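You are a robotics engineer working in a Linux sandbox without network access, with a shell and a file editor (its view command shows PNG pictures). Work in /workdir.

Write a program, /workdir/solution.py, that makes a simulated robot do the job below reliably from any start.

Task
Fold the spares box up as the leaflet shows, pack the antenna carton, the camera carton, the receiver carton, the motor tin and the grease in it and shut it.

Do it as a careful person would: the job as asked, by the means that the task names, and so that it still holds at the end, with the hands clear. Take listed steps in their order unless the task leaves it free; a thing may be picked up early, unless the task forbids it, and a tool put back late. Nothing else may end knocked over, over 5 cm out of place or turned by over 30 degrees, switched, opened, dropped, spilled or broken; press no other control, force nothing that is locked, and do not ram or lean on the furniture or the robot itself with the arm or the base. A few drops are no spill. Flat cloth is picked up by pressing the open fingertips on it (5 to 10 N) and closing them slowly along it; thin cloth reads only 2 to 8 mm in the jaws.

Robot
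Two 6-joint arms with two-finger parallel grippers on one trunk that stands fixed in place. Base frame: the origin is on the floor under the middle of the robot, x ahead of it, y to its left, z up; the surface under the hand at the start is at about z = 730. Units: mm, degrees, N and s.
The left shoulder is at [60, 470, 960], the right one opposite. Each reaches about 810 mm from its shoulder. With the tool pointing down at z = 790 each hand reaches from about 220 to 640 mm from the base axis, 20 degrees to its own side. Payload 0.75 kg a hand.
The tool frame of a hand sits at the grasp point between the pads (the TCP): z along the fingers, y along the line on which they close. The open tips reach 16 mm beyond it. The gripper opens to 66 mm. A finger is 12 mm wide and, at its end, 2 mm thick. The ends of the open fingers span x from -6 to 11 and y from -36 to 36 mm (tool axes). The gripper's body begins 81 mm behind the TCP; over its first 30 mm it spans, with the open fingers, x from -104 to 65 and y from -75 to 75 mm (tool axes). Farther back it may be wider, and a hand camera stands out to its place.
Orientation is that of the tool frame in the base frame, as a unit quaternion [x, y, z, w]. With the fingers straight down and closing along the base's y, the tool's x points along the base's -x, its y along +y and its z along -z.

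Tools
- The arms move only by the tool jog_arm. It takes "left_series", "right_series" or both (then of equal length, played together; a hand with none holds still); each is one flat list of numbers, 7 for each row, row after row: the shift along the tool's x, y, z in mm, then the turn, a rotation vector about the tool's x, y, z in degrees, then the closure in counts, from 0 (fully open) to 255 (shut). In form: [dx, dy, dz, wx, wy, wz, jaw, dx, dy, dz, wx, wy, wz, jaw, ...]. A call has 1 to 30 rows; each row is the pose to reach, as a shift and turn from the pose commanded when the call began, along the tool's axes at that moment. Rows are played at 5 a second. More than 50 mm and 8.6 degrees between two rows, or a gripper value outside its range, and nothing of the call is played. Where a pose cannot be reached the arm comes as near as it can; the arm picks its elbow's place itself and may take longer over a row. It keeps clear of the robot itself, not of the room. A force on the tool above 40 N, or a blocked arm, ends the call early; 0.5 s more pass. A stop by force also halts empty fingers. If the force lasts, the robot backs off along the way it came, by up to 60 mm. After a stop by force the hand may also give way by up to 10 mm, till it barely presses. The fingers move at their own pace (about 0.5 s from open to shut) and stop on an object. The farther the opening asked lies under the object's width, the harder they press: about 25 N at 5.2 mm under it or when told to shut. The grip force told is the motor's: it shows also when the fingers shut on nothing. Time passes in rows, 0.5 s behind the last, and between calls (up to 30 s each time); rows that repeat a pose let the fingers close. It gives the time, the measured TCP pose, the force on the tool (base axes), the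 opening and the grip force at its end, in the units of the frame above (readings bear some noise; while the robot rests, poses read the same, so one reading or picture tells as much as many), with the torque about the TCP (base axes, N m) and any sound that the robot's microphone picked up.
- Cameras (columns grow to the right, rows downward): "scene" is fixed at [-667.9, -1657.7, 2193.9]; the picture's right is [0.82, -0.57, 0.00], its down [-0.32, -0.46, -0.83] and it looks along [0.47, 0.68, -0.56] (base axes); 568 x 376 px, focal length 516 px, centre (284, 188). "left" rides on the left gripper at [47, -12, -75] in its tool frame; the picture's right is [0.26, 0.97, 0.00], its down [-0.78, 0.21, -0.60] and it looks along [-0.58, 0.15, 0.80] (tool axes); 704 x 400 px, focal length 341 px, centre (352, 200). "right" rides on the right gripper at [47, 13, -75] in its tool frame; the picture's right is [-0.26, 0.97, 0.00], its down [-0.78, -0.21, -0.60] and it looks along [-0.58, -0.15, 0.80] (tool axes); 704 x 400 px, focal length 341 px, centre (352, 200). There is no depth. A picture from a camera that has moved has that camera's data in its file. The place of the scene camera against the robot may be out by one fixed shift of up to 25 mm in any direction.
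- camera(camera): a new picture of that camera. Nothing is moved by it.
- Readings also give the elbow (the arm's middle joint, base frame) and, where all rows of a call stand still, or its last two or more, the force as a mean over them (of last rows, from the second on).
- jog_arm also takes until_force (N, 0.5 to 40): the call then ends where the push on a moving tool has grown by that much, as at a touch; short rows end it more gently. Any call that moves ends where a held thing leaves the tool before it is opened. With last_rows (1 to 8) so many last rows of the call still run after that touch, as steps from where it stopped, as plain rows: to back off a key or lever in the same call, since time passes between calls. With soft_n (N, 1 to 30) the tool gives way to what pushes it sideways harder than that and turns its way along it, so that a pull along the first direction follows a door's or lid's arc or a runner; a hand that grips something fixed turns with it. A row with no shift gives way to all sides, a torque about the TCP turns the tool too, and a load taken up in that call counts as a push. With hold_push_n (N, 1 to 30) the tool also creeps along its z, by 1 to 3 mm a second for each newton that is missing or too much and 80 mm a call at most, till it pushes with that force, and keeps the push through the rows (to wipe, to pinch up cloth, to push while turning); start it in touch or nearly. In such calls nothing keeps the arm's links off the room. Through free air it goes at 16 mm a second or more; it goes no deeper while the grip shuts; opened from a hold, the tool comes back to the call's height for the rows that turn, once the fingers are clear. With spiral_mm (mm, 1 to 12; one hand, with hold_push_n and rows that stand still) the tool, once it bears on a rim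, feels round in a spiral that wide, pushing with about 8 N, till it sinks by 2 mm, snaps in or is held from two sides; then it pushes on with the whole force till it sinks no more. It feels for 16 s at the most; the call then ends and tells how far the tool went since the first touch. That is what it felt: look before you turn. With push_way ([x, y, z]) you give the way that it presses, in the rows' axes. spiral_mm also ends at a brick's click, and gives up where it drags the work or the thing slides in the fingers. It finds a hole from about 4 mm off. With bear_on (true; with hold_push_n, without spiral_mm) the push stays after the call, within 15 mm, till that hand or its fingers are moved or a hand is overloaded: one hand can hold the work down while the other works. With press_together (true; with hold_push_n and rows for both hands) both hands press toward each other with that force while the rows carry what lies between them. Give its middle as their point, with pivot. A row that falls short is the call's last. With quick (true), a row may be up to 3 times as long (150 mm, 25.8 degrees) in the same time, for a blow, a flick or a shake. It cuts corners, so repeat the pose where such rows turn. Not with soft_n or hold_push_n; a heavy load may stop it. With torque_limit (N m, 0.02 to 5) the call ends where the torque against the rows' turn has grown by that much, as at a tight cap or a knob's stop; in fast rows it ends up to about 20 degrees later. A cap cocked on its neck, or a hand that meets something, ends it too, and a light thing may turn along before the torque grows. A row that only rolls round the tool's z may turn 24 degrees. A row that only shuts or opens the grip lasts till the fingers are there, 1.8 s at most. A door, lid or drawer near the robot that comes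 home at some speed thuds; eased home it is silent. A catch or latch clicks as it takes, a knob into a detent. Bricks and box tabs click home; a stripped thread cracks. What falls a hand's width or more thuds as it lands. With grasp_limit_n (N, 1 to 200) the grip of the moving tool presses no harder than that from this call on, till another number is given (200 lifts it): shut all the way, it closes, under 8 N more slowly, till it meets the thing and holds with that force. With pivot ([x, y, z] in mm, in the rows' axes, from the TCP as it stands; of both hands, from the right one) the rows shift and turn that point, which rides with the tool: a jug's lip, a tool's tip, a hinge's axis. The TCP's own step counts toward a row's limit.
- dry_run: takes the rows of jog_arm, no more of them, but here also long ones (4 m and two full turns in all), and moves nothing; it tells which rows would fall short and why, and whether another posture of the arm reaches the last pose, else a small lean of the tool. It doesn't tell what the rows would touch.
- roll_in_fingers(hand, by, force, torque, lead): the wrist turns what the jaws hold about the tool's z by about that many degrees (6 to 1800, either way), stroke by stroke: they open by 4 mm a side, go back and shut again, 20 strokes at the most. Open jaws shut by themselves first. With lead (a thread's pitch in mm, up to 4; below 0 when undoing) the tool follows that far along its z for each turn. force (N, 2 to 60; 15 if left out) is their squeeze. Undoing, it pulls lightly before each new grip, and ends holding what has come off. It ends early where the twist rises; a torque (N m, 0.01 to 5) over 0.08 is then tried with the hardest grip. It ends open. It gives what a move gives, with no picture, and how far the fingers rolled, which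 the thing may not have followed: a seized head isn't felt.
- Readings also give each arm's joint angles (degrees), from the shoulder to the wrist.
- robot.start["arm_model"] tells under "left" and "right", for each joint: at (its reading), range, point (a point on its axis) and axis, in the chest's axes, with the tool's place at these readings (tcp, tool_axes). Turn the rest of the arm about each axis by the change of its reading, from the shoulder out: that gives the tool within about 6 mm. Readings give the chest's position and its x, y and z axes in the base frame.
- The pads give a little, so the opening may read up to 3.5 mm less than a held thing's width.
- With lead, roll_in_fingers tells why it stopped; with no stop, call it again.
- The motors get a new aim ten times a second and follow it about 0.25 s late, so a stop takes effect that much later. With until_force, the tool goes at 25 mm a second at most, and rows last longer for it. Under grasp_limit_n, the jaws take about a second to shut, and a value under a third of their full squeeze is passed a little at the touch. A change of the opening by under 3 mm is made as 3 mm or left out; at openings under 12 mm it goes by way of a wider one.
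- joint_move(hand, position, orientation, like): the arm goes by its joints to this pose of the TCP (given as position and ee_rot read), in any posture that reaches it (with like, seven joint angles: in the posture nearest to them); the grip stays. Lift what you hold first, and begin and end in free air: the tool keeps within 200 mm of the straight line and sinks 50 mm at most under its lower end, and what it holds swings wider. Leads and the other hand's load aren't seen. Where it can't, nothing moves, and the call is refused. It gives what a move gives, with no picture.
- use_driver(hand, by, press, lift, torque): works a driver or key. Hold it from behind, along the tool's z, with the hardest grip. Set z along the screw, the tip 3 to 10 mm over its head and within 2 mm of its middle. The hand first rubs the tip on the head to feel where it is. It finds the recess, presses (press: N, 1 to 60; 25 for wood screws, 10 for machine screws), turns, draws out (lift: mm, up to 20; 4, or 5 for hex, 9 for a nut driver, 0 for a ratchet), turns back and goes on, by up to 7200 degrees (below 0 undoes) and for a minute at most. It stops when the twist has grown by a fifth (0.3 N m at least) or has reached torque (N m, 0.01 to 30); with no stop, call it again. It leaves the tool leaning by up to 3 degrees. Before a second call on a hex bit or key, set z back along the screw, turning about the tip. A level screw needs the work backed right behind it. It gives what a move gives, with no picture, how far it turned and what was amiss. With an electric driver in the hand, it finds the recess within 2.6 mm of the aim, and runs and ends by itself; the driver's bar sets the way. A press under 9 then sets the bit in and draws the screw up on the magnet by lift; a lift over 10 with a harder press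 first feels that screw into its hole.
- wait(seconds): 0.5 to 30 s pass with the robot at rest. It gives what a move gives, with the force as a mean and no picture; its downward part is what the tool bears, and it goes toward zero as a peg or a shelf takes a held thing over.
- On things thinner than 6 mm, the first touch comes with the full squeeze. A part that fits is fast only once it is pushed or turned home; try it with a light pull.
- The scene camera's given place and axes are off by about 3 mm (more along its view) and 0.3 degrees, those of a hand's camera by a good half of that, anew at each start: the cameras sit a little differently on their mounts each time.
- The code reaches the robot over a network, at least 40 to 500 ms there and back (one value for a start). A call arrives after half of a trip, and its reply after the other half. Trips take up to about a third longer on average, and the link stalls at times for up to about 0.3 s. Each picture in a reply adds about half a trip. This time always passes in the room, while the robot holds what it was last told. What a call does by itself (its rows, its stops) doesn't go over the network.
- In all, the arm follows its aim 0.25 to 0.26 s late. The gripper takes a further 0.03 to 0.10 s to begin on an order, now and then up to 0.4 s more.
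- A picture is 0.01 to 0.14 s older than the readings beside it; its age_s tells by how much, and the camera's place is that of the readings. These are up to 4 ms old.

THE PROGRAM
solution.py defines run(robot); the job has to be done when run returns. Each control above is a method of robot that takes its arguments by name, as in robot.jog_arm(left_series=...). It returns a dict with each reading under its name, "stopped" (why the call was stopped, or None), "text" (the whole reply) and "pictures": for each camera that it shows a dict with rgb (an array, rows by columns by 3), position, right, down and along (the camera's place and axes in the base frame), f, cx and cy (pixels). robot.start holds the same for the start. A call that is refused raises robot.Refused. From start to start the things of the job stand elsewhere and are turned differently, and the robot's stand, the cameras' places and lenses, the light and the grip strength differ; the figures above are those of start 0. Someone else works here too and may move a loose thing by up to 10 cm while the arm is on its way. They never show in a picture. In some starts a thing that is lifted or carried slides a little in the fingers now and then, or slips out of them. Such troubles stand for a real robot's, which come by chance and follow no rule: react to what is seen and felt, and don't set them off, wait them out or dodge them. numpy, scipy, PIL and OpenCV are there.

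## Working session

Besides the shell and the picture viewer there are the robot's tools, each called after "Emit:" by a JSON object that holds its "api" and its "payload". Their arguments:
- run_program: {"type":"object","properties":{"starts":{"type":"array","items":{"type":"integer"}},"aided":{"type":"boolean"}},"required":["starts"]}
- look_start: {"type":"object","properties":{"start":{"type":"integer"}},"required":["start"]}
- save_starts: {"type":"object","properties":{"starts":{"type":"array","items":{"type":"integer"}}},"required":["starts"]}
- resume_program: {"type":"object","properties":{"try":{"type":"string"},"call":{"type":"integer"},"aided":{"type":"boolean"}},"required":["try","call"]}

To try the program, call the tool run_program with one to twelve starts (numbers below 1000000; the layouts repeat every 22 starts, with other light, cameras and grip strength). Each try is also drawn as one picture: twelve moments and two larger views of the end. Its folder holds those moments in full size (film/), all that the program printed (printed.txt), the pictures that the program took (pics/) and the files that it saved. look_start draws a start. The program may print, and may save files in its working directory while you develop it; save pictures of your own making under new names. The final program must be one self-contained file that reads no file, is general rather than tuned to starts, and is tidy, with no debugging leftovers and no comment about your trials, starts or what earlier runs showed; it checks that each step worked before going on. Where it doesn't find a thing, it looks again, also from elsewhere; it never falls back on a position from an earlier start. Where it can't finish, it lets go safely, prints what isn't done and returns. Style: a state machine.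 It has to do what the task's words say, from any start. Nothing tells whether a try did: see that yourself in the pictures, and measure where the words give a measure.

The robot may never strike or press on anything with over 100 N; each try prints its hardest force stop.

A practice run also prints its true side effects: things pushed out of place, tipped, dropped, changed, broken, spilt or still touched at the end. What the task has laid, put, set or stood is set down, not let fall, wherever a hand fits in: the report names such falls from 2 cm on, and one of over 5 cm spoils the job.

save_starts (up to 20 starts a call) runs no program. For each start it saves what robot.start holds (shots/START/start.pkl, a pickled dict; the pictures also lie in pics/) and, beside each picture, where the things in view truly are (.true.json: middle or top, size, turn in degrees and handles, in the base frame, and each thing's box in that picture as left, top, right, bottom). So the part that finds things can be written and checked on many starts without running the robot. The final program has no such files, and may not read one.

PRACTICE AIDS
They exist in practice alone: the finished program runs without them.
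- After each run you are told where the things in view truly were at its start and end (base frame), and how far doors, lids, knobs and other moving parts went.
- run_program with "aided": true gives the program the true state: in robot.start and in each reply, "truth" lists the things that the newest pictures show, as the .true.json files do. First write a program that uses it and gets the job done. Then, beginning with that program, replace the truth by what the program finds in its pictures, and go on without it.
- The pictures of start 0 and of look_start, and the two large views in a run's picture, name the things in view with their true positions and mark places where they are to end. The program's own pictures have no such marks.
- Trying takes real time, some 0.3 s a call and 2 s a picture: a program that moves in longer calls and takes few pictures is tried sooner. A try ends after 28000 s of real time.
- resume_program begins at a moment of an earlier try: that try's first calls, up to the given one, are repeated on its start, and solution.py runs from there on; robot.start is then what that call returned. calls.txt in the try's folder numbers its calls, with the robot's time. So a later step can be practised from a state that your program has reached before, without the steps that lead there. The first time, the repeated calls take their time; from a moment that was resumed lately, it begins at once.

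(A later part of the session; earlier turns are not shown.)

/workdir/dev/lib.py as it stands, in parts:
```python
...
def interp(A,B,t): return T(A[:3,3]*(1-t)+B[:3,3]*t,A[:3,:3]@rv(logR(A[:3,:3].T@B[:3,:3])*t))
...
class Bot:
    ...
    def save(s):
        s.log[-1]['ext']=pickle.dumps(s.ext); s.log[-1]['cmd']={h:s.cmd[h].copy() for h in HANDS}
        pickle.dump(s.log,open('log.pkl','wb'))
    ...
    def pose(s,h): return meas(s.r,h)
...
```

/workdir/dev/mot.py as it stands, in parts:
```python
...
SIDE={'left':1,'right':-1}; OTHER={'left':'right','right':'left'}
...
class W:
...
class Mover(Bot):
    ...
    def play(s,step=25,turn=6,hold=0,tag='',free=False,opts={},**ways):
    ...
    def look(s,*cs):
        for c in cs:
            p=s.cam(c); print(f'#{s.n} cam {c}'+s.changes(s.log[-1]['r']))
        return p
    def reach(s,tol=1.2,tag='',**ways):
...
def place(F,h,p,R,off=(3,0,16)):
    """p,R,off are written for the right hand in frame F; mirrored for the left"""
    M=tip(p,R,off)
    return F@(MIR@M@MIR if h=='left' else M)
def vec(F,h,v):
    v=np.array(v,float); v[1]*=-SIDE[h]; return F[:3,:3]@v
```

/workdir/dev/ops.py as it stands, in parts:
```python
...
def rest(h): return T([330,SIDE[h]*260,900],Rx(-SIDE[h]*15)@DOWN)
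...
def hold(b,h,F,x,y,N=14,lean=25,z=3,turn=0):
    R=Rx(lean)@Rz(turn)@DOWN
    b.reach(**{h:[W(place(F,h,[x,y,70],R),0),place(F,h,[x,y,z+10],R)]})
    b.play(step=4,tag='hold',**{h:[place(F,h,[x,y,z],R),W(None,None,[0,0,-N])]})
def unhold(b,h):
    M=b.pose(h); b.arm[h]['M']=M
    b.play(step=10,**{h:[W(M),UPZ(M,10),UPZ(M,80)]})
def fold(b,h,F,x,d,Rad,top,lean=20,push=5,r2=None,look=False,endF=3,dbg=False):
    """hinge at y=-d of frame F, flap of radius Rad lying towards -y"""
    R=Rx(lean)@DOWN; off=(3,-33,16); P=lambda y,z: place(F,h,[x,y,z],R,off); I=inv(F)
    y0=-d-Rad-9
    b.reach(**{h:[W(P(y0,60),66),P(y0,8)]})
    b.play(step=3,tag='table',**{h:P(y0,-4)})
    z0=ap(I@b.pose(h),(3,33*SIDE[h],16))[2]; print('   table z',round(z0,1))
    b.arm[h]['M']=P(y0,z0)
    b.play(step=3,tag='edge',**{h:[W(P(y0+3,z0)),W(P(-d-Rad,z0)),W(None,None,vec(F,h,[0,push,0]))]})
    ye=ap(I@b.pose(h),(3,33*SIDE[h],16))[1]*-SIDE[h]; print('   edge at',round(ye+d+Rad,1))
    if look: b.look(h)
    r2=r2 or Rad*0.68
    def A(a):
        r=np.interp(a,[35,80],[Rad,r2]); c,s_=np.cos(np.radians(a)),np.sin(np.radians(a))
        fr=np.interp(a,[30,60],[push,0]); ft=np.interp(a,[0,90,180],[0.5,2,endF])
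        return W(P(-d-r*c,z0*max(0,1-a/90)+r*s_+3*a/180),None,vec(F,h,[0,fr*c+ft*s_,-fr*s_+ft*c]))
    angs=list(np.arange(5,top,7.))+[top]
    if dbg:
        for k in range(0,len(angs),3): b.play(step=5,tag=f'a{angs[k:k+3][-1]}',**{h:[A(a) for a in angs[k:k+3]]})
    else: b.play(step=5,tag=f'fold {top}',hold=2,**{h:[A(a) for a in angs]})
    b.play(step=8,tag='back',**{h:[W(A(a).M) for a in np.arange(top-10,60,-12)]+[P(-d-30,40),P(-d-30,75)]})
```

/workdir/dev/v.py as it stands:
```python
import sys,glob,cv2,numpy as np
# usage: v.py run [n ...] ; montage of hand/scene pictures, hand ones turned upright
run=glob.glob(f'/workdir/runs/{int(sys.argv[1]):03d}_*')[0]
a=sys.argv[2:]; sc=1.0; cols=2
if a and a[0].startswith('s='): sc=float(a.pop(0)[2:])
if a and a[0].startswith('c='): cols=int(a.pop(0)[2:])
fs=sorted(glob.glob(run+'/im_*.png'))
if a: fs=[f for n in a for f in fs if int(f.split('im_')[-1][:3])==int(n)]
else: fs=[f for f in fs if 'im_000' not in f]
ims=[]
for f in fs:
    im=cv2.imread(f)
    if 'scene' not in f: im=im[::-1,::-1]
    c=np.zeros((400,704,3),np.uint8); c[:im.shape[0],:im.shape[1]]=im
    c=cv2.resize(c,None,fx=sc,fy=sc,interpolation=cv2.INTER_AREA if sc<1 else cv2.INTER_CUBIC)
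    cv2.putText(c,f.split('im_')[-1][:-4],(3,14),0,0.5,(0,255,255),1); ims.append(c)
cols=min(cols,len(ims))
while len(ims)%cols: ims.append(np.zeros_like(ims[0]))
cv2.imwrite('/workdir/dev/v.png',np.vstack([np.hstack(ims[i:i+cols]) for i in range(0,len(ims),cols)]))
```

Emit:
{"api": "run_program", "payload": {"starts": [6], "aided": true}}

```text
start 6: the program ran to its end; ended at 97 s after 55 calls; force stops 0; side effects: spares box is still touched; picture: runs/010_start6/film.png
truly, at the start (base frame, mm): spares box middle [322.0, 60.0, 731.0], turned -90.0 degrees; antenna carton middle [547.0, -234.0, 740.0], turned 53.0 degrees; spares box inside top [324.0, 60.0, 733.0], turned -90.0 degrees; camera carton middle [442.0, 286.0, 740.0], turned 54.0 degrees; receiver carton middle [334.0, 242.0, 739.0], turned 167.0 degrees; motor tin middle [316.0, -153.0, 741.0], turned -92.0 degrees; grease middle [427.0, -118.0, 740.0], turned 28.0 degrees; spares box right side middle [321.0, -49.0, 731.0], turned to 0.0 degrees (shut 90.0, open 0.0); spares box right back ear middle [405.0, -50.0, 731.0], turned to 0.0 degrees (shut 90.0, open 0.0); spares box right front ear middle [235.0, -49.0, 731.0], turned to -0.0 degrees (shut 90.0, open 0.0); spares box left side middle [323.0, 169.0, 731.0], turned to 0.0 degrees (shut 90.0, open 0.0); spares box left back ear middle [406.0, 168.0, 731.0], turned to 0.0 degrees (shut 90.0, open 0.0); spares box right lid wing middle [487.0, -40.0, 731.0], turned to 0.0 degrees (shut 90.0, open 0.0); spares box left front ear middle [236.0, 169.0, 731.0], turned to -0.0 degrees (shut 90.0, open 0.0); spares box back wall middle [406.0, 59.0, 731.0], turned to -0.0 degrees (shut 90.0, open 0.0); spares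 box left lid wing middle [489.0, 157.0, 731.0], turned to 0.0 degrees (shut 90.0, open 0.0)
truly, at the end (base frame, mm): spares box middle [334.0, 2.0, 731.0], turned -88.0 degrees; antenna carton middle [547.0, -234.0, 740.0], turned 53.0 degrees; spares box inside top [336.0, 2.0, 733.0], turned -88.0 degrees; camera carton middle [487.0, 301.0, 740.0], turned 53.0 degrees; receiver carton middle [495.0, 382.0, 739.0], turned 166.0 degrees; motor tin middle [440.0, -332.0, 741.0], turned -92.0 degrees; grease middle [509.0, -333.0, 740.0], turned 27.0 degrees; spares box left side middle [331.0, 112.0, 732.0], turned to 0.1 degrees (shut 90.0, open 0.0); spares box back wall middle [418.0, 5.0, 731.0], turned to 0.1 degrees (shut 90.0, open 0.0); spares box front wall middle [250.0, 0.0, 732.0], turned to 0.0 degrees (shut 90.0, open 0.0); spares box right side middle [337.0, -107.0, 732.0], turned to 0.3 degrees (shut 90.0, open 0.0); spares box left back ear middle [415.0, 114.0, 732.0], turned to 0.1 degrees (shut 90.0, open 0.0); spares box left front ear middle [245.0, 109.0, 732.0], turned to 0.0 degrees (shut 90.0, open 0.0); spares box wall top middle [224.0, 0.0, 732.0], turned to 0.0 degrees (shut 90.0, open 0.0); spares box right back ear middle [421.0, -104.0, 732.0], turned to 0.2 degrees (shut 90.0, open 0.0); spares box right front ear middle [250.0, -109.0, 732.0], turned to 0.0 degrees (shut 90.0, open 0.0)
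truly, parts that move: spares box right side turns from 90 (shut) to 0 (open) degrees: 0 at the start, 0 to 0.3 on the way, 0.3 at the end; spares box right back ear turns from 90 (shut) to 0 (open) degrees: 0 at the start, 0 to 0.2 on the way, 0.2 at the end; spares box right front ear turns from 90 (shut) to 0 (open) degrees: -0 at the start, -0 to -0 on the way, 0 at the end; spares box left side turns from 90 (shut) to 0 (open) degrees: 0 at the start, 0 to 0.1 on the way, 0.1 at the end; spares box left back ear turns from 90 (shut) to 0 (open) degrees: 0 at the start, 0 to 0.1 on the way, 0.1 at the end; spares box right lid wing turns from 90 (shut) to 0 (open) degrees: 0 at the start, 0 to 0 on the way, 0 at the end; spares box left front ear turns from 90 (shut) to 0 (open) degrees: -0 at the start, -0 to -0 on the way, 0 at the end; spares box back wall turns from 90 (shut) to 0 (open) degrees: -0 at the start, -0 to 0.1 on the way, 0.1 at the end
#7 grip |L e=[1.2 -0.7 -0.4] F=[1 -1 3] g=32 box=[322 60 731]@0
#9 put |L e=[0.8 1.0 -1.2] F=[0 -1 -4] g=66
#13 grip |L e=[1.4 -1.3 0.8] F=[3 -1 5] g=37
#15 put |L e=[-0.2 0.7 -0.3] F=[-0 -0 -4] g=66
#19 grip |R e=[-0.1 -0.1 -1.1] F=[-0 -0 4] g=45
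#21 put |R e=[1.2 -1.3 -0.3] F=[1 0 -5] g=66
#26 grip |R e=[-0.9 0.2 -0.2] F=[-4 -4 0] g=35
#28 put |R e=[1.3 -1.9 0.3] F=[0 -0 -5] g=66
#32 hold |L e=[2.2 -1.4 0.2] F=[-4 5 14] g=0
#33 drag |L e=[2.7 0.4 -0.0] F=[-4 9 12] g=0 box=[334 3 731]@2
#35 cam scene
#39 hold |L e=[1.5 -0.7 0.2] F=[-1 4 20] g=0
#43 table |R e=[-0.6 -1.1 4.2] F=[-11 -14 19] g=66
   table z 0.3
#44 edge |R e=[0.0 -0.1 0.2] F=[-5 -12 3] g=66
   edge at -0.2
#45 cam right
#46 a19.0 |R e=[-6.4 9.2 2.1] F=[0 0 -5] g=66
#47 a40.0 |R e=[-5.0 6.2 0.3] F=[-1 -1 -5] g=66
#48 a61.0 |R e=[-1.4 3.4 1.8] F=[-4 -6 1] g=66
#49 a82.0 |R e=[-2.9 3.9 1.9] F=[-4 -6 1] g=66
#50 a103.0 |R e=[-3.8 3.8 1.5] F=[-4 -6 2] g=66
#51 a124.0 |R e=[-4.1 2.8 -0.9] F=[-4 -6 2] g=66 box=[334 2 731]@2
#52 a145.0 |R e=[-3.3 1.1 -1.7] F=[-4 -5 2] g=66
#53 a150 |R e=[-2.4 0.6 -2.1] F=[-4 -6 3] g=66
#54 back |R e=[0.0 -0.1 -0.6] F=[0 -0 -5] g=66
#55 cam right
```

```bash
cd /workdir; python3 dev/v.py 10 45 55
```

```text
(no output)
```

View /workdir/dev/v.png

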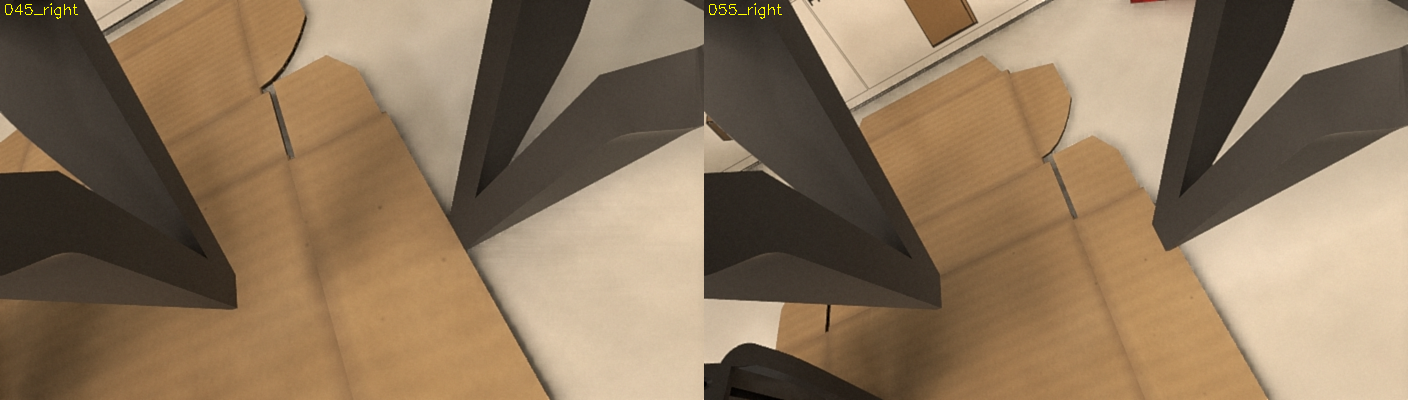

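```bash
cd /workdir; cat > solution.py <<'E'
import sys; sys.path.insert(0,'/workdir/dev')
from ops import *
def run(robot):
    b=Mover(robot,('010_start6',55))
    try:
        h='right'; d=86; Rad=45.5; x=0
        for lean,push,rows in [(20,5,1),(20,5,6),(20,8,1),(20,8,6),(20,12,1),(10,5,6),(10,8,3),(30,5,6),(30,8,3),(0,8,3)]:
            F=b.box(); I=inv(F)
            R=Rx(lean)@DOWN; off=(3,-33,16); P=lambda y,z: place(F,h,[x,y,z],R,off)
            at=lambda: ap(I@b.pose(h),off)
            y0=-d-Rad-9
            b.reach(right=[W(P(y0,25),50 if lean<5 else 66),P(y0,6)]) if lean>5 else None
            if lean<=5: continue
            b.play(step=3,right=P(y0,-2.5)); z0=at()[2]
            b.arm[h]['M']=P(y0,z0)
            b.play(step=3,right=[W(P(y0+3,z0)),W(P(-d-Rad,z0)),W(None,None,[0,push,0])])
            s=f'lean {lean} push {push} rows {rows} z0 {z0:.1f} edge {fmt(at())}'
            for z1 in (0,4):
                b.play(right=[W(P(-d-Rad,z0+z1+4*(k+1)/rows),None,[0,push,0]) for k in range(rows)])
                s+=f' -> {fmt(at()[1:])} {b.things["spares box right side"]["now"]}'
            b.play(right=[W(P(y0,8)),W(P(y0,25))],step=6)
            print(b.n,s,'rest',b.things["spares box right side"]["now"],b.things['spares box']['centre'])
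    finally: b.save()
E
```

```text
(no output)
```

Emit:
{"api": "resume_program", "payload": {"try": "010_start6", "call": 55, "aided": true}}

```text
start 6: the program ran to its end; ended at 189 s after 69 calls; force stops 0; side effects: spares box is still touched; picture: runs/011_start6/film.png
truly, at the start (base frame, mm): spares box middle [322.0, 60.0, 731.0], turned -90.0 degrees; antenna carton middle [547.0, -234.0, 740.0], turned 53.0 degrees; spares box inside top [324.0, 60.0, 733.0], turned -90.0 degrees; camera carton middle [442.0, 286.0, 740.0], turned 54.0 degrees; receiver carton middle [334.0, 242.0, 739.0], turned 167.0 degrees; motor tin middle [316.0, -153.0, 741.0], turned -92.0 degrees; grease middle [427.0, -118.0, 740.0], turned 28.0 degrees; spares box right side middle [321.0, -49.0, 731.0], turned to 0.0 degrees (shut 90.0, open 0.0); spares box right back ear middle [405.0, -50.0, 731.0], turned to 0.0 degrees (shut 90.0, open 0.0); spares box right front ear middle [235.0, -49.0, 731.0], turned to -0.0 degrees (shut 90.0, open 0.0); spares box left side middle [323.0, 169.0, 731.0], turned to 0.0 degrees (shut 90.0, open 0.0); spares box left back ear middle [406.0, 168.0, 731.0], turned to 0.0 degrees (shut 90.0, open 0.0); spares box right lid wing middle [487.0, -40.0, 731.0], turned to 0.0 degrees (shut 90.0, open 0.0); spares box left front ear middle [236.0, 169.0, 731.0], turned to -0.0 degrees (shut 90.0, open 0.0); spares box back wall middle [406.0, 59.0, 731.0], turned to -0.0 degrees (shut 90.0, open 0.0); spares box left lid wing middle [489.0, 157.0, 731.0], turned to 0.0 degrees (shut 90.0, open 0.0)
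truly, at the end (base frame, mm): spares box middle [335.0, 3.0, 731.0], turned -88.0 degrees; antenna carton middle [547.0, -234.0, 740.0], turned 53.0 degrees; spares box inside top [336.0, 3.0, 733.0], turned -88.0 degrees; camera carton middle [487.0, 301.0, 740.0], turned 53.0 degrees; receiver carton middle [495.0, 382.0, 739.0], turned 166.0 degrees; motor tin middle [440.0, -332.0, 741.0], turned -92.0 degrees; grease middle [509.0, -333.0, 740.0], turned 27.0 degrees; spares box right side middle [338.0, -106.0, 732.0], turned to 0.8 degrees (shut 90.0, open 0.0); spares box left side middle [332.0, 112.0, 732.0], turned to 0.2 degrees (shut 90.0, open 0.0); spares box right back ear middle [421.0, -104.0, 732.0], turned to 0.2 degrees (shut 90.0, open 0.0); spares box back wall middle [419.0, 5.0, 731.0], turned to 0.1 degrees (shut 90.0, open 0.0); spares box front wall middle [250.0, 1.0, 732.0], turned to 0.0 degrees (shut 90.0, open 0.0); spares box right front ear middle [251.0, -109.0, 732.0], turned to 0.0 degrees (shut 90.0, open 0.0); spares box left back ear middle [415.0, 114.0, 732.0], turned to 0.1 degrees (shut 90.0, open 0.0); spares box left front ear middle [245.0, 109.0, 732.0], turned to 0.0 degrees (shut 90.0, open 0.0); spares box wall top middle [225.0, 0.0, 732.0], turned to -0.0 degrees (shut 90.0, open 0.0)
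truly, parts that move: spares box right side turns from 90 (shut) to 0 (open) degrees: 0 at the start, 0 to 9.4 on the way, 0.8 at the end; spares box right back ear turns from 90 (shut) to 0 (open) degrees: 0 at the start, 0 to 0.2 on the way, 0.2 at the end; spares box right front ear turns from 90 (shut) to 0 (open) degrees: -0 at the start, -0 to -0 on the way, 0 at the end; spares box left side turns from 90 (shut) to 0 (open) degrees: 0 at the start, 0 to 0.2 on the way, 0.2 at the end; spares box left back ear turns from 90 (shut) to 0 (open) degrees: 0 at the start, 0 to 0.1 on the way, 0.1 at the end; spares box right lid wing turns from 90 (shut) to 0 (open) degrees: 0 at the start, 0 to 0 on the way, 0 at the end; spares box left front ear turns from 90 (shut) to 0 (open) degrees: -0 at the start, -0 to -0 on the way, 0 at the end; spares box back wall turns from 90 (shut) to 0 (open) degrees: -0 at the start, -0 to 0.1 on the way, 0.1 at the end
61 lean 20 push 5 rows 1 z0 0.4 edge [-0.2 -130.7 0.7] -> [-130.6 2.9] 1.4 -> [-129.8 6.4] 5.3 rest 0.5 [334.0, 2.0, 731.0]
69 lean 20 push 5 rows 6 z0 0.4 edge [0.4 -130.7 0.7] -> [-130.5 2.6] 2.5 -> [-123.1 9.5] 0.5 rest 0.5 [334.0, 2.0, 731.0]
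77 lean 20 push 8 rows 1 z0 0.4 edge [0.3 -130.6 1.8] -> [-130.0 4.9] 2.7 -> [-129.5 7.8] 7.1 rest 0.1 [334.0, 2.0, 731.0]
85 lean 20 push 8 rows 6 z0 0.4 edge [-2.9 -130.4 0.6] -> [-130.4 1.1] 0.5 -> [-129.8 5.5] 6.3 rest 0.5 [334.0, 3.0, 731.0]
93 lean 20 push 12 rows 1 z0 0.4 edge [-0.6 -131.1 1.3] -> [-130.9 3.2] 3.3 -> [-130.5 8.2] 9.4 rest 0.0 [335.0, 3.0, 731.0]
101 lean 10 push 5 rows 6 z0 -0.2 edge [0.7 -131.1 0.6] -> [-130.8 2.7] 2.4 -> [-130.5 5.4] 6.1 rest 0.5 [335.0, 3.0, 731.0]
109 lean 10 push 8 rows 3 z0 0.0 edge [0.8 -130.3 3.0] -> [-130.3 4.0] 2.4 -> [-129.9 7.4] 6.9 rest 0.0 [335.0, 3.0, 731.0]
117 lean 30 push 5 rows 6 z0 0.5 edge [2.2 -132.0 0.4] -> [-131.5 2.5] 0.9 -> [-126.2 7.9] 0.6 rest 0.6 [335.0, 3.0, 731.0]
124 lean 30 push 8 rows 3 z0 0.4 edge [1.2 -132.1 0.5] -> [-131.8 2.8] 3.1 -> [-119.1 10.3] 0.8 rest 0.8 [335.0, 3.0, 731.0]
```

```bash
cd /workdir; python3 - <<'E'
s=open('dev/ops.py').read()
s=s[:s.index('def fold(')]
s+='''def cs(a): return np.cos(np.radians(a)),np.sin(np.radians(a))
def lift(b,h,F,x,d,Rad,top=55,lean=10,push=10,dbg=False):
    """hinge at y=-d of frame F, flap of radius Rad lying towards -y"""
    R=Rx(lean)@DOWN; off=(3,-33,16); P=lambda y,z: place(F,h,[x,y,z],R,off); I=inv(F)
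    at=lambda: ap(I@b.pose(h),(3,33*SIDE[h],16))*[1,-SIDE[h],1]
    V=lambda y,z: vec(F,h,[0,y,z])
    y0=-d-Rad-8
    b.reach(**{h:[W(P(y0,50),66),P(y0,6)]})
    b.play(step=3,**{h:P(y0,-2.5)}); z0=at()[2]
    b.arm[h]['M']=P(y0,z0)
    b.play(step=3,**{h:[W(P(y0+3,z0),None,V(0,-1)),W(P(-d-Rad,z0),None,V(2,-2)),W(None,None,V(push,-2))]})
    e=at(); print('   table z',round(z0,1),'edge at',fmt(e-[x,-d-Rad,0]))
    d=-e[1]-Rad; b.arm[h]['M']=P(e[1],z0)
    def A(a):
        c,s_=cs(a); ft=a/50
        return W(P(-d-Rad*c,z0+Rad*s_),None,V(push*c+ft*s_,-push*s_+ft*c))
    angs=[0,2,5]+list(np.arange(10,top,6.))+[top]
    if dbg:
        for k in range(0,len(angs),3): b.play(step=5,tag=f'a{angs[k:k+3][-1]}',**{h:[A(a) for a in angs[k:k+3]]})
    else: b.play(step=5,tag=f'lift {top}',**{h:[A(a) for a in angs]})
    c,s_=cs(top); M=A(top).M
    b.play(step=8,tag='let go',**{h:[W(M),P(-d-(Rad+5)*c-3,(Rad+5)*s_),P(y0-4,Rad*s_)]})
def sweep(b,h,F,x,d,Rad,top,lean=20,a0=22,r2=None,endF=3,dbg=False):
    R=Rx(lean)@DOWN; off=(3,-33,16); P=lambda y,z: place(F,h,[x,y,z],R,off)
    V=lambda y,z: vec(F,h,[0,y,z]); r2=r2 or Rad*0.68
    b.reach(**{h:[W(P(-d-Rad-10,20),66),P(-d-Rad-8,4)]})
    def A(a):
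        r=np.interp(a,[5,30,70],[Rad-2,Rad-7,r2]); c,s_=cs(a); ft=np.interp(a,[0,90,180],[0.5,2,endF])
        return W(P(-d-r*c,r*s_+1.5+3*a/180),None,V(ft*s_,ft*c))
    angs=list(np.arange(5,top,8.))+[top]
    if dbg:
        for k in range(0,len(angs),3): b.play(step=5,tag=f'a{angs[k:k+3][-1]}',**{h:[A(a) for a in angs[k:k+3]]})
    else: b.play(step=5,tag=f'sweep {top}',hold=2,**{h:[A(a) for a in angs]})
    b.play(step=8,tag='back',**{h:[W(A(a).M) for a in np.arange(top-10,60,-12)]+[P(-d-22,35),P(-d-22,75)]})
'''
open('dev/ops.py','w').write(s)
E
cat > solution.py <<'E'
import sys; sys.path.insert(0,'/workdir/dev')
from ops import *
def run(robot):
    b=Mover(robot,('010_start6',55))
    try:
        lift(b,'right',b.box(),0,86,45.5,dbg=True)
        sweep(b,'right',b.box(),0,86,45.5,150,dbg=True)
        b.look('right')
        b.play(right=rest('right')); unhold(b,'left')
        hold(b,'right',b.box(),0,-25) if 0 else None
        b.play(left=rest('left')); b.look('scene')
        hold(b,'right',b.box(),0,-30)
        b.look('scene')
        lift(b,'left',b.box(),0,86,45.5)
        sweep(b,'left',b.box(),0,86,45.5,135)
        b.look('left')
    finally: b.save()
E
```

```text
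(no output)
```

Emit:
{"api": "resume_program", "payload": {"try": "010_start6", "call": 55, "aided": true}}

```text
start 6: the program ran to its end; ended at 165 s after 40 calls; force stops 0; side effects: spares box is still touched; picture: runs/012_start6/film.png
truly, at the start (base frame, mm): spares box middle [322.0, 60.0, 731.0], turned -90.0 degrees; antenna carton middle [547.0, -234.0, 740.0], turned 53.0 degrees; spares box inside top [324.0, 60.0, 733.0], turned -90.0 degrees; camera carton middle [442.0, 286.0, 740.0], turned 54.0 degrees; receiver carton middle [334.0, 242.0, 739.0], turned 167.0 degrees; motor tin middle [316.0, -153.0, 741.0], turned -92.0 degrees; grease middle [427.0, -118.0, 740.0], turned 28.0 degrees; spares box right side middle [321.0, -49.0, 731.0], turned to 0.0 degrees (shut 90.0, open 0.0); spares box right back ear middle [405.0, -50.0, 731.0], turned to 0.0 degrees (shut 90.0, open 0.0); spares box right front ear middle [235.0, -49.0, 731.0], turned to -0.0 degrees (shut 90.0, open 0.0); spares box left side middle [323.0, 169.0, 731.0], turned to 0.0 degrees (shut 90.0, open 0.0); spares box left back ear middle [406.0, 168.0, 731.0], turned to 0.0 degrees (shut 90.0, open 0.0); spares box right lid wing middle [487.0, -40.0, 731.0], turned to 0.0 degrees (shut 90.0, open 0.0); spares box left front ear middle [236.0, 169.0, 731.0], turned to -0.0 degrees (shut 90.0, open 0.0); spares box back wall middle [406.0, 59.0, 731.0], turned to -0.0 degrees (shut 90.0, open 0.0); spares box left lid wing middle [489.0, 157.0, 731.0], turned to 0.0 degrees (shut 90.0, open 0.0)
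truly, at the end (base frame, mm): spares box middle [335.0, 2.0, 731.0], turned -89.0 degrees; antenna carton middle [547.0, -234.0, 740.0], turned 53.0 degrees; spares box inside top [337.0, 2.0, 733.0], turned -89.0 degrees; camera carton middle [487.0, 301.0, 740.0], turned 53.0 degrees; receiver carton middle [495.0, 382.0, 739.0], turned 166.0 degrees; motor tin middle [440.0, -332.0, 741.0], turned -92.0 degrees; grease middle [509.0, -333.0, 740.0], turned 27.0 degrees; spares box right side middle [338.0, -107.0, 732.0], turned to 0.1 degrees (shut 90.0, open 0.0); spares box left side middle [333.0, 97.0, 753.0], turned to 69.5 degrees (shut 90.0, open 0.0); spares box back wall middle [419.0, 5.0, 731.0], turned to 0.1 degrees (shut 90.0, open 0.0); spares box front wall middle [251.0, 0.0, 732.0], turned to 0.0 degrees (shut 90.0, open 0.0); spares box right back ear middle [422.0, -104.0, 732.0], turned to 0.2 degrees (shut 90.0, open 0.0); spares box left back ear middle [416.0, 99.0, 752.0], turned to -0.1 degrees (shut 90.0, open 0.0); spares box right front ear middle [251.0, -109.0, 732.0], turned to 0.0 degrees (shut 90.0, open 0.0); spares box left front ear middle [246.0, 94.0, 753.0], turned to -0.1 degrees (shut 90.0, open 0.0); spares box wall top middle [225.0, -1.0, 732.0], turned to -0.0 degrees (shut 90.0, open 0.0)
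truly, parts that move: spares box right side turns from 90 (shut) to 0 (open) degrees: 0 at the start, 0 to 14.5 on the way, 0.1 at the end; spares box right back ear turns from 90 (shut) to 0 (open) degrees: 0 at the start, 0 to 0.2 on the way, 0.2 at the end; spares box right front ear turns from 90 (shut) to 0 (open) degrees: -0 at the start, -0 to -0 on the way, 0 at the end; spares box left side turns from 90 (shut) to 0 (open) degrees: 0 at the start, 0 to 134.1 on the way, 69.5 at the end; spares box left back ear turns from 90 (shut) to 0 (open) degrees: 0 at the start, -0.1 to 0.1 on the way, -0.1 at the end; spares box right lid wing turns from 90 (shut) to 0 (open) degrees: 0 at the start, 0 to 0.1 on the way, 0.1 at the end; spares box left front ear turns from 90 (shut) to 0 (open) degrees: -0 at the start, -0.1 to -0 on the way, -0.1 at the end; spares box back wall turns from 90 (shut) to 0 (open) degrees: -0 at the start, -0 to 0.1 on the way, 0.1 at the end
   table z 0.1 edge at [-0.8 1.6 -0.1]
#59 a5 |R e=[-0.7 0.3 -3.5] F=[3 -6 -7] g=66 box=[334 3 731]@2 RS=1
#60 a22.0 |R e=[-0.8 -1.9 -6.4] F=[1 -8 -8] g=66 RS=14
#61 a40.0 |R e=[-15.2 12.6 -3.3] F=[-0 0 -6] g=66 RS=0
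#62 a55 |R e=[-11.3 8.8 -3.0] F=[-4 -6 0] g=66
#63 let go |R e=[-0.1 -0.2 -1.5] F=[5 7 -3] g=66
#67 a21.0 |R e=[-0.4 0.3 0.2] F=[-1 0 -5] g=66
#68 a45.0 |R e=[-1.4 0.5 -1.4] F=[-0 -2 -4] g=66
#69 a69.0 |R e=[-2.0 3.0 1.9] F=[-5 -5 2] g=66
#70 a93.0 |R e=[-3.3 3.2 0.7] F=[-4 -6 2] g=66 box=[334 2 731]@2
#71 a117.0 |R e=[-3.8 2.4 -0.6] F=[-4 -6 2] g=66
#72 a141.0 |R e=[-2.6 1.7 -1.8] F=[-4 -5 2] g=66
#73 a150 |R e=[-2.5 0.4 -3.1] F=[-4 -6 3] g=66
#74 back |R e=[-1.2 -0.9 -1.6] F=[0 -0 -5] g=66
#75 cam right
#79 cam scene box=[335 2 731]@2
#81 hold |R e=[0.7 0.0 -0.8] F=[-4 -7 26] g=0
#82 cam scene
   table z -0.2 edge at [0.2 -0.7 -0.2]
#88 lift 55 |L e=[0.0 9.9 -11.0] F=[-2 14 0] g=66 LS=37
#89 let go |L e=[0.7 -0.5 0.4] F=[5 -6 -4] g=66 LS=14
#93 sweep 135 |L e=[2.0 2.2 -0.4] F=[-5 11 6] g=66 box=[335 2 731]@1 LS=134
#94 back |L e=[-0.6 1.0 -1.1] F=[0 -1 -5] g=66 LS=70
#95 cam left
```

```bash
cd /workdir; cat > solution.py <<'E'
import sys; sys.path.insert(0,'/workdir/dev')
from ops import *
def run(robot):
    b=Mover(robot,('010_start6',55))
    try:
        h='right'; d=86; Rad=45.5; x=0
        b.play(left=W(None,None,[0,0,-22]))
        RS=lambda: b.things["spares box right side"]["now"]
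        for lean,push,down in [(8,14,2),(8,14,8),(20,14,2),(20,14,8),(20,20,8),(35,14,2),(35,14,8),(35,20,8),(45,14,5)]:
            F=b.box(); I=inv(F)
            R=Rx(lean)@DOWN; off=(3,-33,16); P=lambda y,z: place(F,h,[x,y,z],R,off)
            at=lambda: ap(I@b.pose(h),off)
            y0=-d-Rad-9
            b.reach(right=[W(P(y0,25),66),P(y0,6)])
            b.play(step=3,right=P(y0,-2.5)); z0=at()[2]
            b.arm[h]['M']=P(y0,z0)
            b.play(step=3,right=[W(P(y0+3,z0)),W(P(-d-Rad,z0),None,[2,2,-down]),W(None,None,[0,push,-down])])
            s=f'lean {lean} push {push} down {down} z0 {z0:.1f} edge {fmt(at())} {RS()} F{fmt(b.r["right_wrist_force"],0)}'
            b.play(right=W(None,None,[0,push,0])); s+=f' | {fmt(at()[1:])} {RS()}'
            for z1 in (4,8,12):
                b.play(right=W(P(-d-Rad,z0+z1),None,[0,push,0]))
                s+=f' | {fmt(at()[1:])} {RS()} F{fmt(b.r["right_wrist_force"],0)}'
            b.arm[h]['M']=b.pose(h)
            b.play(right=[W(None),W(P(y0,8)),W(P(y0,25))],step=6)
            print(b.n,s,'rest',RS(),b.things['spares box']['centre'][:2])
    finally: b.save()
E
```

```text
(no output)
```

Emit:
{"api": "resume_program", "payload": {"try": "010_start6", "call": 55, "aided": true}}

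```text
start 6: the program ran to its end; ended at 205 s after 80 calls; force stops 1, the hardest at 40 N; side effects: none; picture: runs/013_start6/film.png
truly, at the start (base frame, mm): spares box middle [322.0, 60.0, 731.0], turned -90.0 degrees; antenna carton middle [547.0, -234.0, 740.0], turned 53.0 degrees; spares box inside top [324.0, 60.0, 733.0], turned -90.0 degrees; camera carton middle [442.0, 286.0, 740.0], turned 54.0 degrees; receiver carton middle [334.0, 242.0, 739.0], turned 167.0 degrees; motor tin middle [316.0, -153.0, 741.0], turned -92.0 degrees; grease middle [427.0, -118.0, 740.0], turned 28.0 degrees; spares box right side middle [321.0, -49.0, 731.0], turned to 0.0 degrees (shut 90.0, open 0.0); spares box right back ear middle [405.0, -50.0, 731.0], turned to 0.0 degrees (shut 90.0, open 0.0); spares box right front ear middle [235.0, -49.0, 731.0], turned to -0.0 degrees (shut 90.0, open 0.0); spares box left side middle [323.0, 169.0, 731.0], turned to 0.0 degrees (shut 90.0, open 0.0); spares box left back ear middle [406.0, 168.0, 731.0], turned to 0.0 degrees (shut 90.0, open 0.0); spares box right lid wing middle [487.0, -40.0, 731.0], turned to 0.0 degrees (shut 90.0, open 0.0); spares box left front ear middle [236.0, 169.0, 731.0], turned to -0.0 degrees (shut 90.0, open 0.0); spares box back wall middle [406.0, 59.0, 731.0], turned to -0.0 degrees (shut 90.0, open 0.0); spares box left lid wing middle [489.0, 157.0, 731.0], turned to 0.0 degrees (shut 90.0, open 0.0)
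truly, at the end (base frame, mm): spares box middle [334.0, 34.0, 732.0], turned -94.0 degrees; antenna carton middle [547.0, -234.0, 740.0], turned 53.0 degrees; spares box inside top [336.0, 34.0, 733.0], turned -94.0 degrees; camera carton middle [487.0, 301.0, 740.0], turned 53.0 degrees; receiver carton middle [495.0, 382.0, 739.0], turned 166.0 degrees; motor tin middle [440.0, -332.0, 741.0], turned -92.0 degrees; grease middle [509.0, -333.0, 740.0], turned 27.0 degrees; spares box right side middle [326.0, -74.0, 733.0], turned to 4.3 degrees (shut 90.0, open 0.0); spares box back wall middle [418.0, 28.0, 732.0], turned to 0.0 degrees (shut 90.0, open 0.0); spares box front wall middle [250.0, 40.0, 732.0], turned to 0.0 degrees (shut 90.0, open 0.0); spares box left side middle [342.0, 143.0, 732.0], turned to 1.0 degrees (shut 90.0, open 0.0); spares box right back ear middle [410.0, -80.0, 733.0], turned to 0.2 degrees (shut 90.0, open 0.0); spares box wall top middle [224.0, 42.0, 732.0], turned to -0.0 degrees (shut 90.0, open 0.0); spares box right front ear middle [240.0, -68.0, 733.0], turned to -0.0 degrees (shut 90.0, open 0.0); spares box left back ear middle [425.0, 137.0, 732.0], turned to 0.1 degrees (shut 90.0, open 0.0); spares box left front ear middle [255.0, 149.0, 732.0], turned to 0.0 degrees (shut 90.0, open 0.0)
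truly, parts that move: spares box right side turns from 90 (shut) to 0 (open) degrees: 0 at the start, 0 to 18.9 on the way, 4.3 at the end; spares box right back ear turns from 90 (shut) to 0 (open) degrees: 0 at the start, 0 to 0.2 on the way, 0.2 at the end; spares box right front ear turns from 90 (shut) to 0 (open) degrees: -0 at the start, -0 to -0 on the way, -0 at the end; spares box left side turns from 90 (shut) to 0 (open) degrees: 0 at the start, 0 to 1 on the way, 1 at the end; spares box left back ear turns from 90 (shut) to 0 (open) degrees: 0 at the start, 0 to 0.2 on the way, 0.1 at the end; spares box right lid wing turns from 90 (shut) to 0 (open) degrees: 0 at the start, 0 to 0 on the way, 0 at the end; spares box left front ear turns from 90 (shut) to 0 (open) degrees: -0 at the start, -0 to -0 on the way, 0 at the end; spares box back wall turns from 90 (shut) to 0 (open) degrees: -0 at the start, -0 to 0.3 on the way, 0 at the end
65 lean 8 push 14 down 2 z0 -0.2 edge [1.4 -129.7 0.6] 0.8 F[-4 -18 2] | [-129.6 0.9] 1.4 | [-129.5 2.5] 3.1 F[5 -9 -7] | [-129.1 6.7] 8.5 F[5 -8 -7] | [-128.2 11.5] 14.6 F[5 -7 -7] rest 0.0 [334.0, 3.0]
73 lean 8 push 14 down 8 z0 -0.3 edge [-0.4 -131.2 -0.4] 0.0 F[-2 -13 6] | [-130.4 -0.1] 0.0 | [-130.5 1.3] 1.9 F[2 -12 -7] | [-130.3 5.1] 6.7 F[4 -8 -7] | [-129.4 9.4] 12.6 F[5 -8 -8] rest 0.0 [334.0, 3.0]
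81 lean 20 push 14 down 2 z0 0.4 edge [2.1 -130.8 0.9] 0.2 F[-3 -20 3] | [-130.7 1.2] 0.6 | [-130.5 2.5] 2.0 F[5 -11 -6] | [-129.3 9.6] 9.0 F[3 -11 -6] | [-107.4 18.5] 0.0 F[-1 1 -4] rest 0.0 [334.0, 3.0]
89 lean 20 push 14 down 8 z0 0.3 edge [0.5 -131.0 0.3] -0.0 F[-2 -17 12] | [-130.6 0.5] 0.2 | [-130.4 1.7] 1.9 F[4 -11 -8] | [-130.1 6.5] 7.9 F[5 -10 -6] | [-129.2 11.5] 13.8 F[3 -10 -8] rest 0.0 [335.0, 3.0]
99 lean 20 push 20 down 8 z0 0.2 edge [0.1 -130.4 0.4] -0.0 F[-4 -24 11] | [-130.1 0.5] 0.0 | [-129.9 0.8] 0.7 F[5 -16 -8] | [-128.9 6.7] 8.0 F[7 -16 -7] | [-127.8 12.7] 16.3 F[4 -14 -6] rest 0.9 [335.0, 4.0]
109 lean 35 push 14 down 2 z0 0.4 edge [2.9 -131.9 0.3] 0.7 F[-1 -17 8] | [-131.6 0.3] 0.7 | [-131.2 3.1] 4.3 F[5 -11 -6] | [-130.6 8.7] 11.4 F[8 -7 -5] | [-113.7 17.4] 1.1 F[2 2 -4] rest 1.1 [335.0, 4.0]
118 lean 35 push 14 down 8 z0 0.6 edge [2.6 -131.7 0.4] 0.9 F[-4 -22 16] | [-131.6 0.4] 1.0 | [-131.3 2.6] 3.9 F[5 -10 -7] | [-130.7 8.5] 11.2 F[7 -7 -6] | [-111.4 17.3] 1.1 F[-1 2 -5] rest 1.1 [335.0, 4.0]
#121  |R e=[0.0 0.0 0.0] F=[-1 -1 2] g=66 !!stopped in row 7 (right hand): the force on the tool passed its limit at 40 N (the readings are from after the stop); the commanded pose is now the measured one STOPPED stopped in row 7 (right hand): the force on the tool passed its limit at 40 N (the readings are from after the stop); the commanded pose is now the measured one box=[335 4 731]@2 RS=1
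126 lean 35 push 20 down 8 z0 0.3 edge [2.6 -131.9 0.5] 1.1 F[-1 -1 2] | [-96.4 9.1] 2.6 | [-94.1 22.0] 2.6 F[4 4 -5] | [-94.0 25.4] 2.6 F[4 5 -6] | [-94.1 29.0] 2.5 F[4 4 -6] rest 2.5 [336.0, 21.0]
135 lean 45 push 14 down 5 z0 0.3 edge [-13.9 -117.2 1.2] 7.2 F[-4 -6 3] | [-115.3 2.2] 8.1 | [-114.5 7.1] 13.7 F[5 4 -10] | [-115.2 11.2] 16.6 F[6 3 -11] | [-114.9 14.8] 18.9 F[5 2 -10] rest 4.3 [334.0, 34.0]
```

```bash
cd /workdir; ls; ls dev runs; wc -l dev/*.py solution.py
```

```text
dev
pics
runs
shots
solution.py
start0
dev:
__pycache__
ident.py
kin.py
lib.py
mont.py
mot.py
ops.py
scenes0.png
scenes1.png
scenes2.png
scenes3.png
stiff.py
summ.py
v.png
v.py
v2.png
vis0.py

runs:
003_start0
004_start6
005_start6
006_start6
007_start6
008_start6
009_start19
009_start6
010_start6
011_start6
012_start6
013_start6
   24 dev/ident.py
   60 dev/kin.py
  126 dev/lib.py
   12 dev/mont.py
   95 dev/mot.py
   50 dev/ops.py
   16 dev/stiff.py
   12 dev/summ.py
   19 dev/v.py
   23 dev/vis0.py
   26 solution.py
  463 total
```

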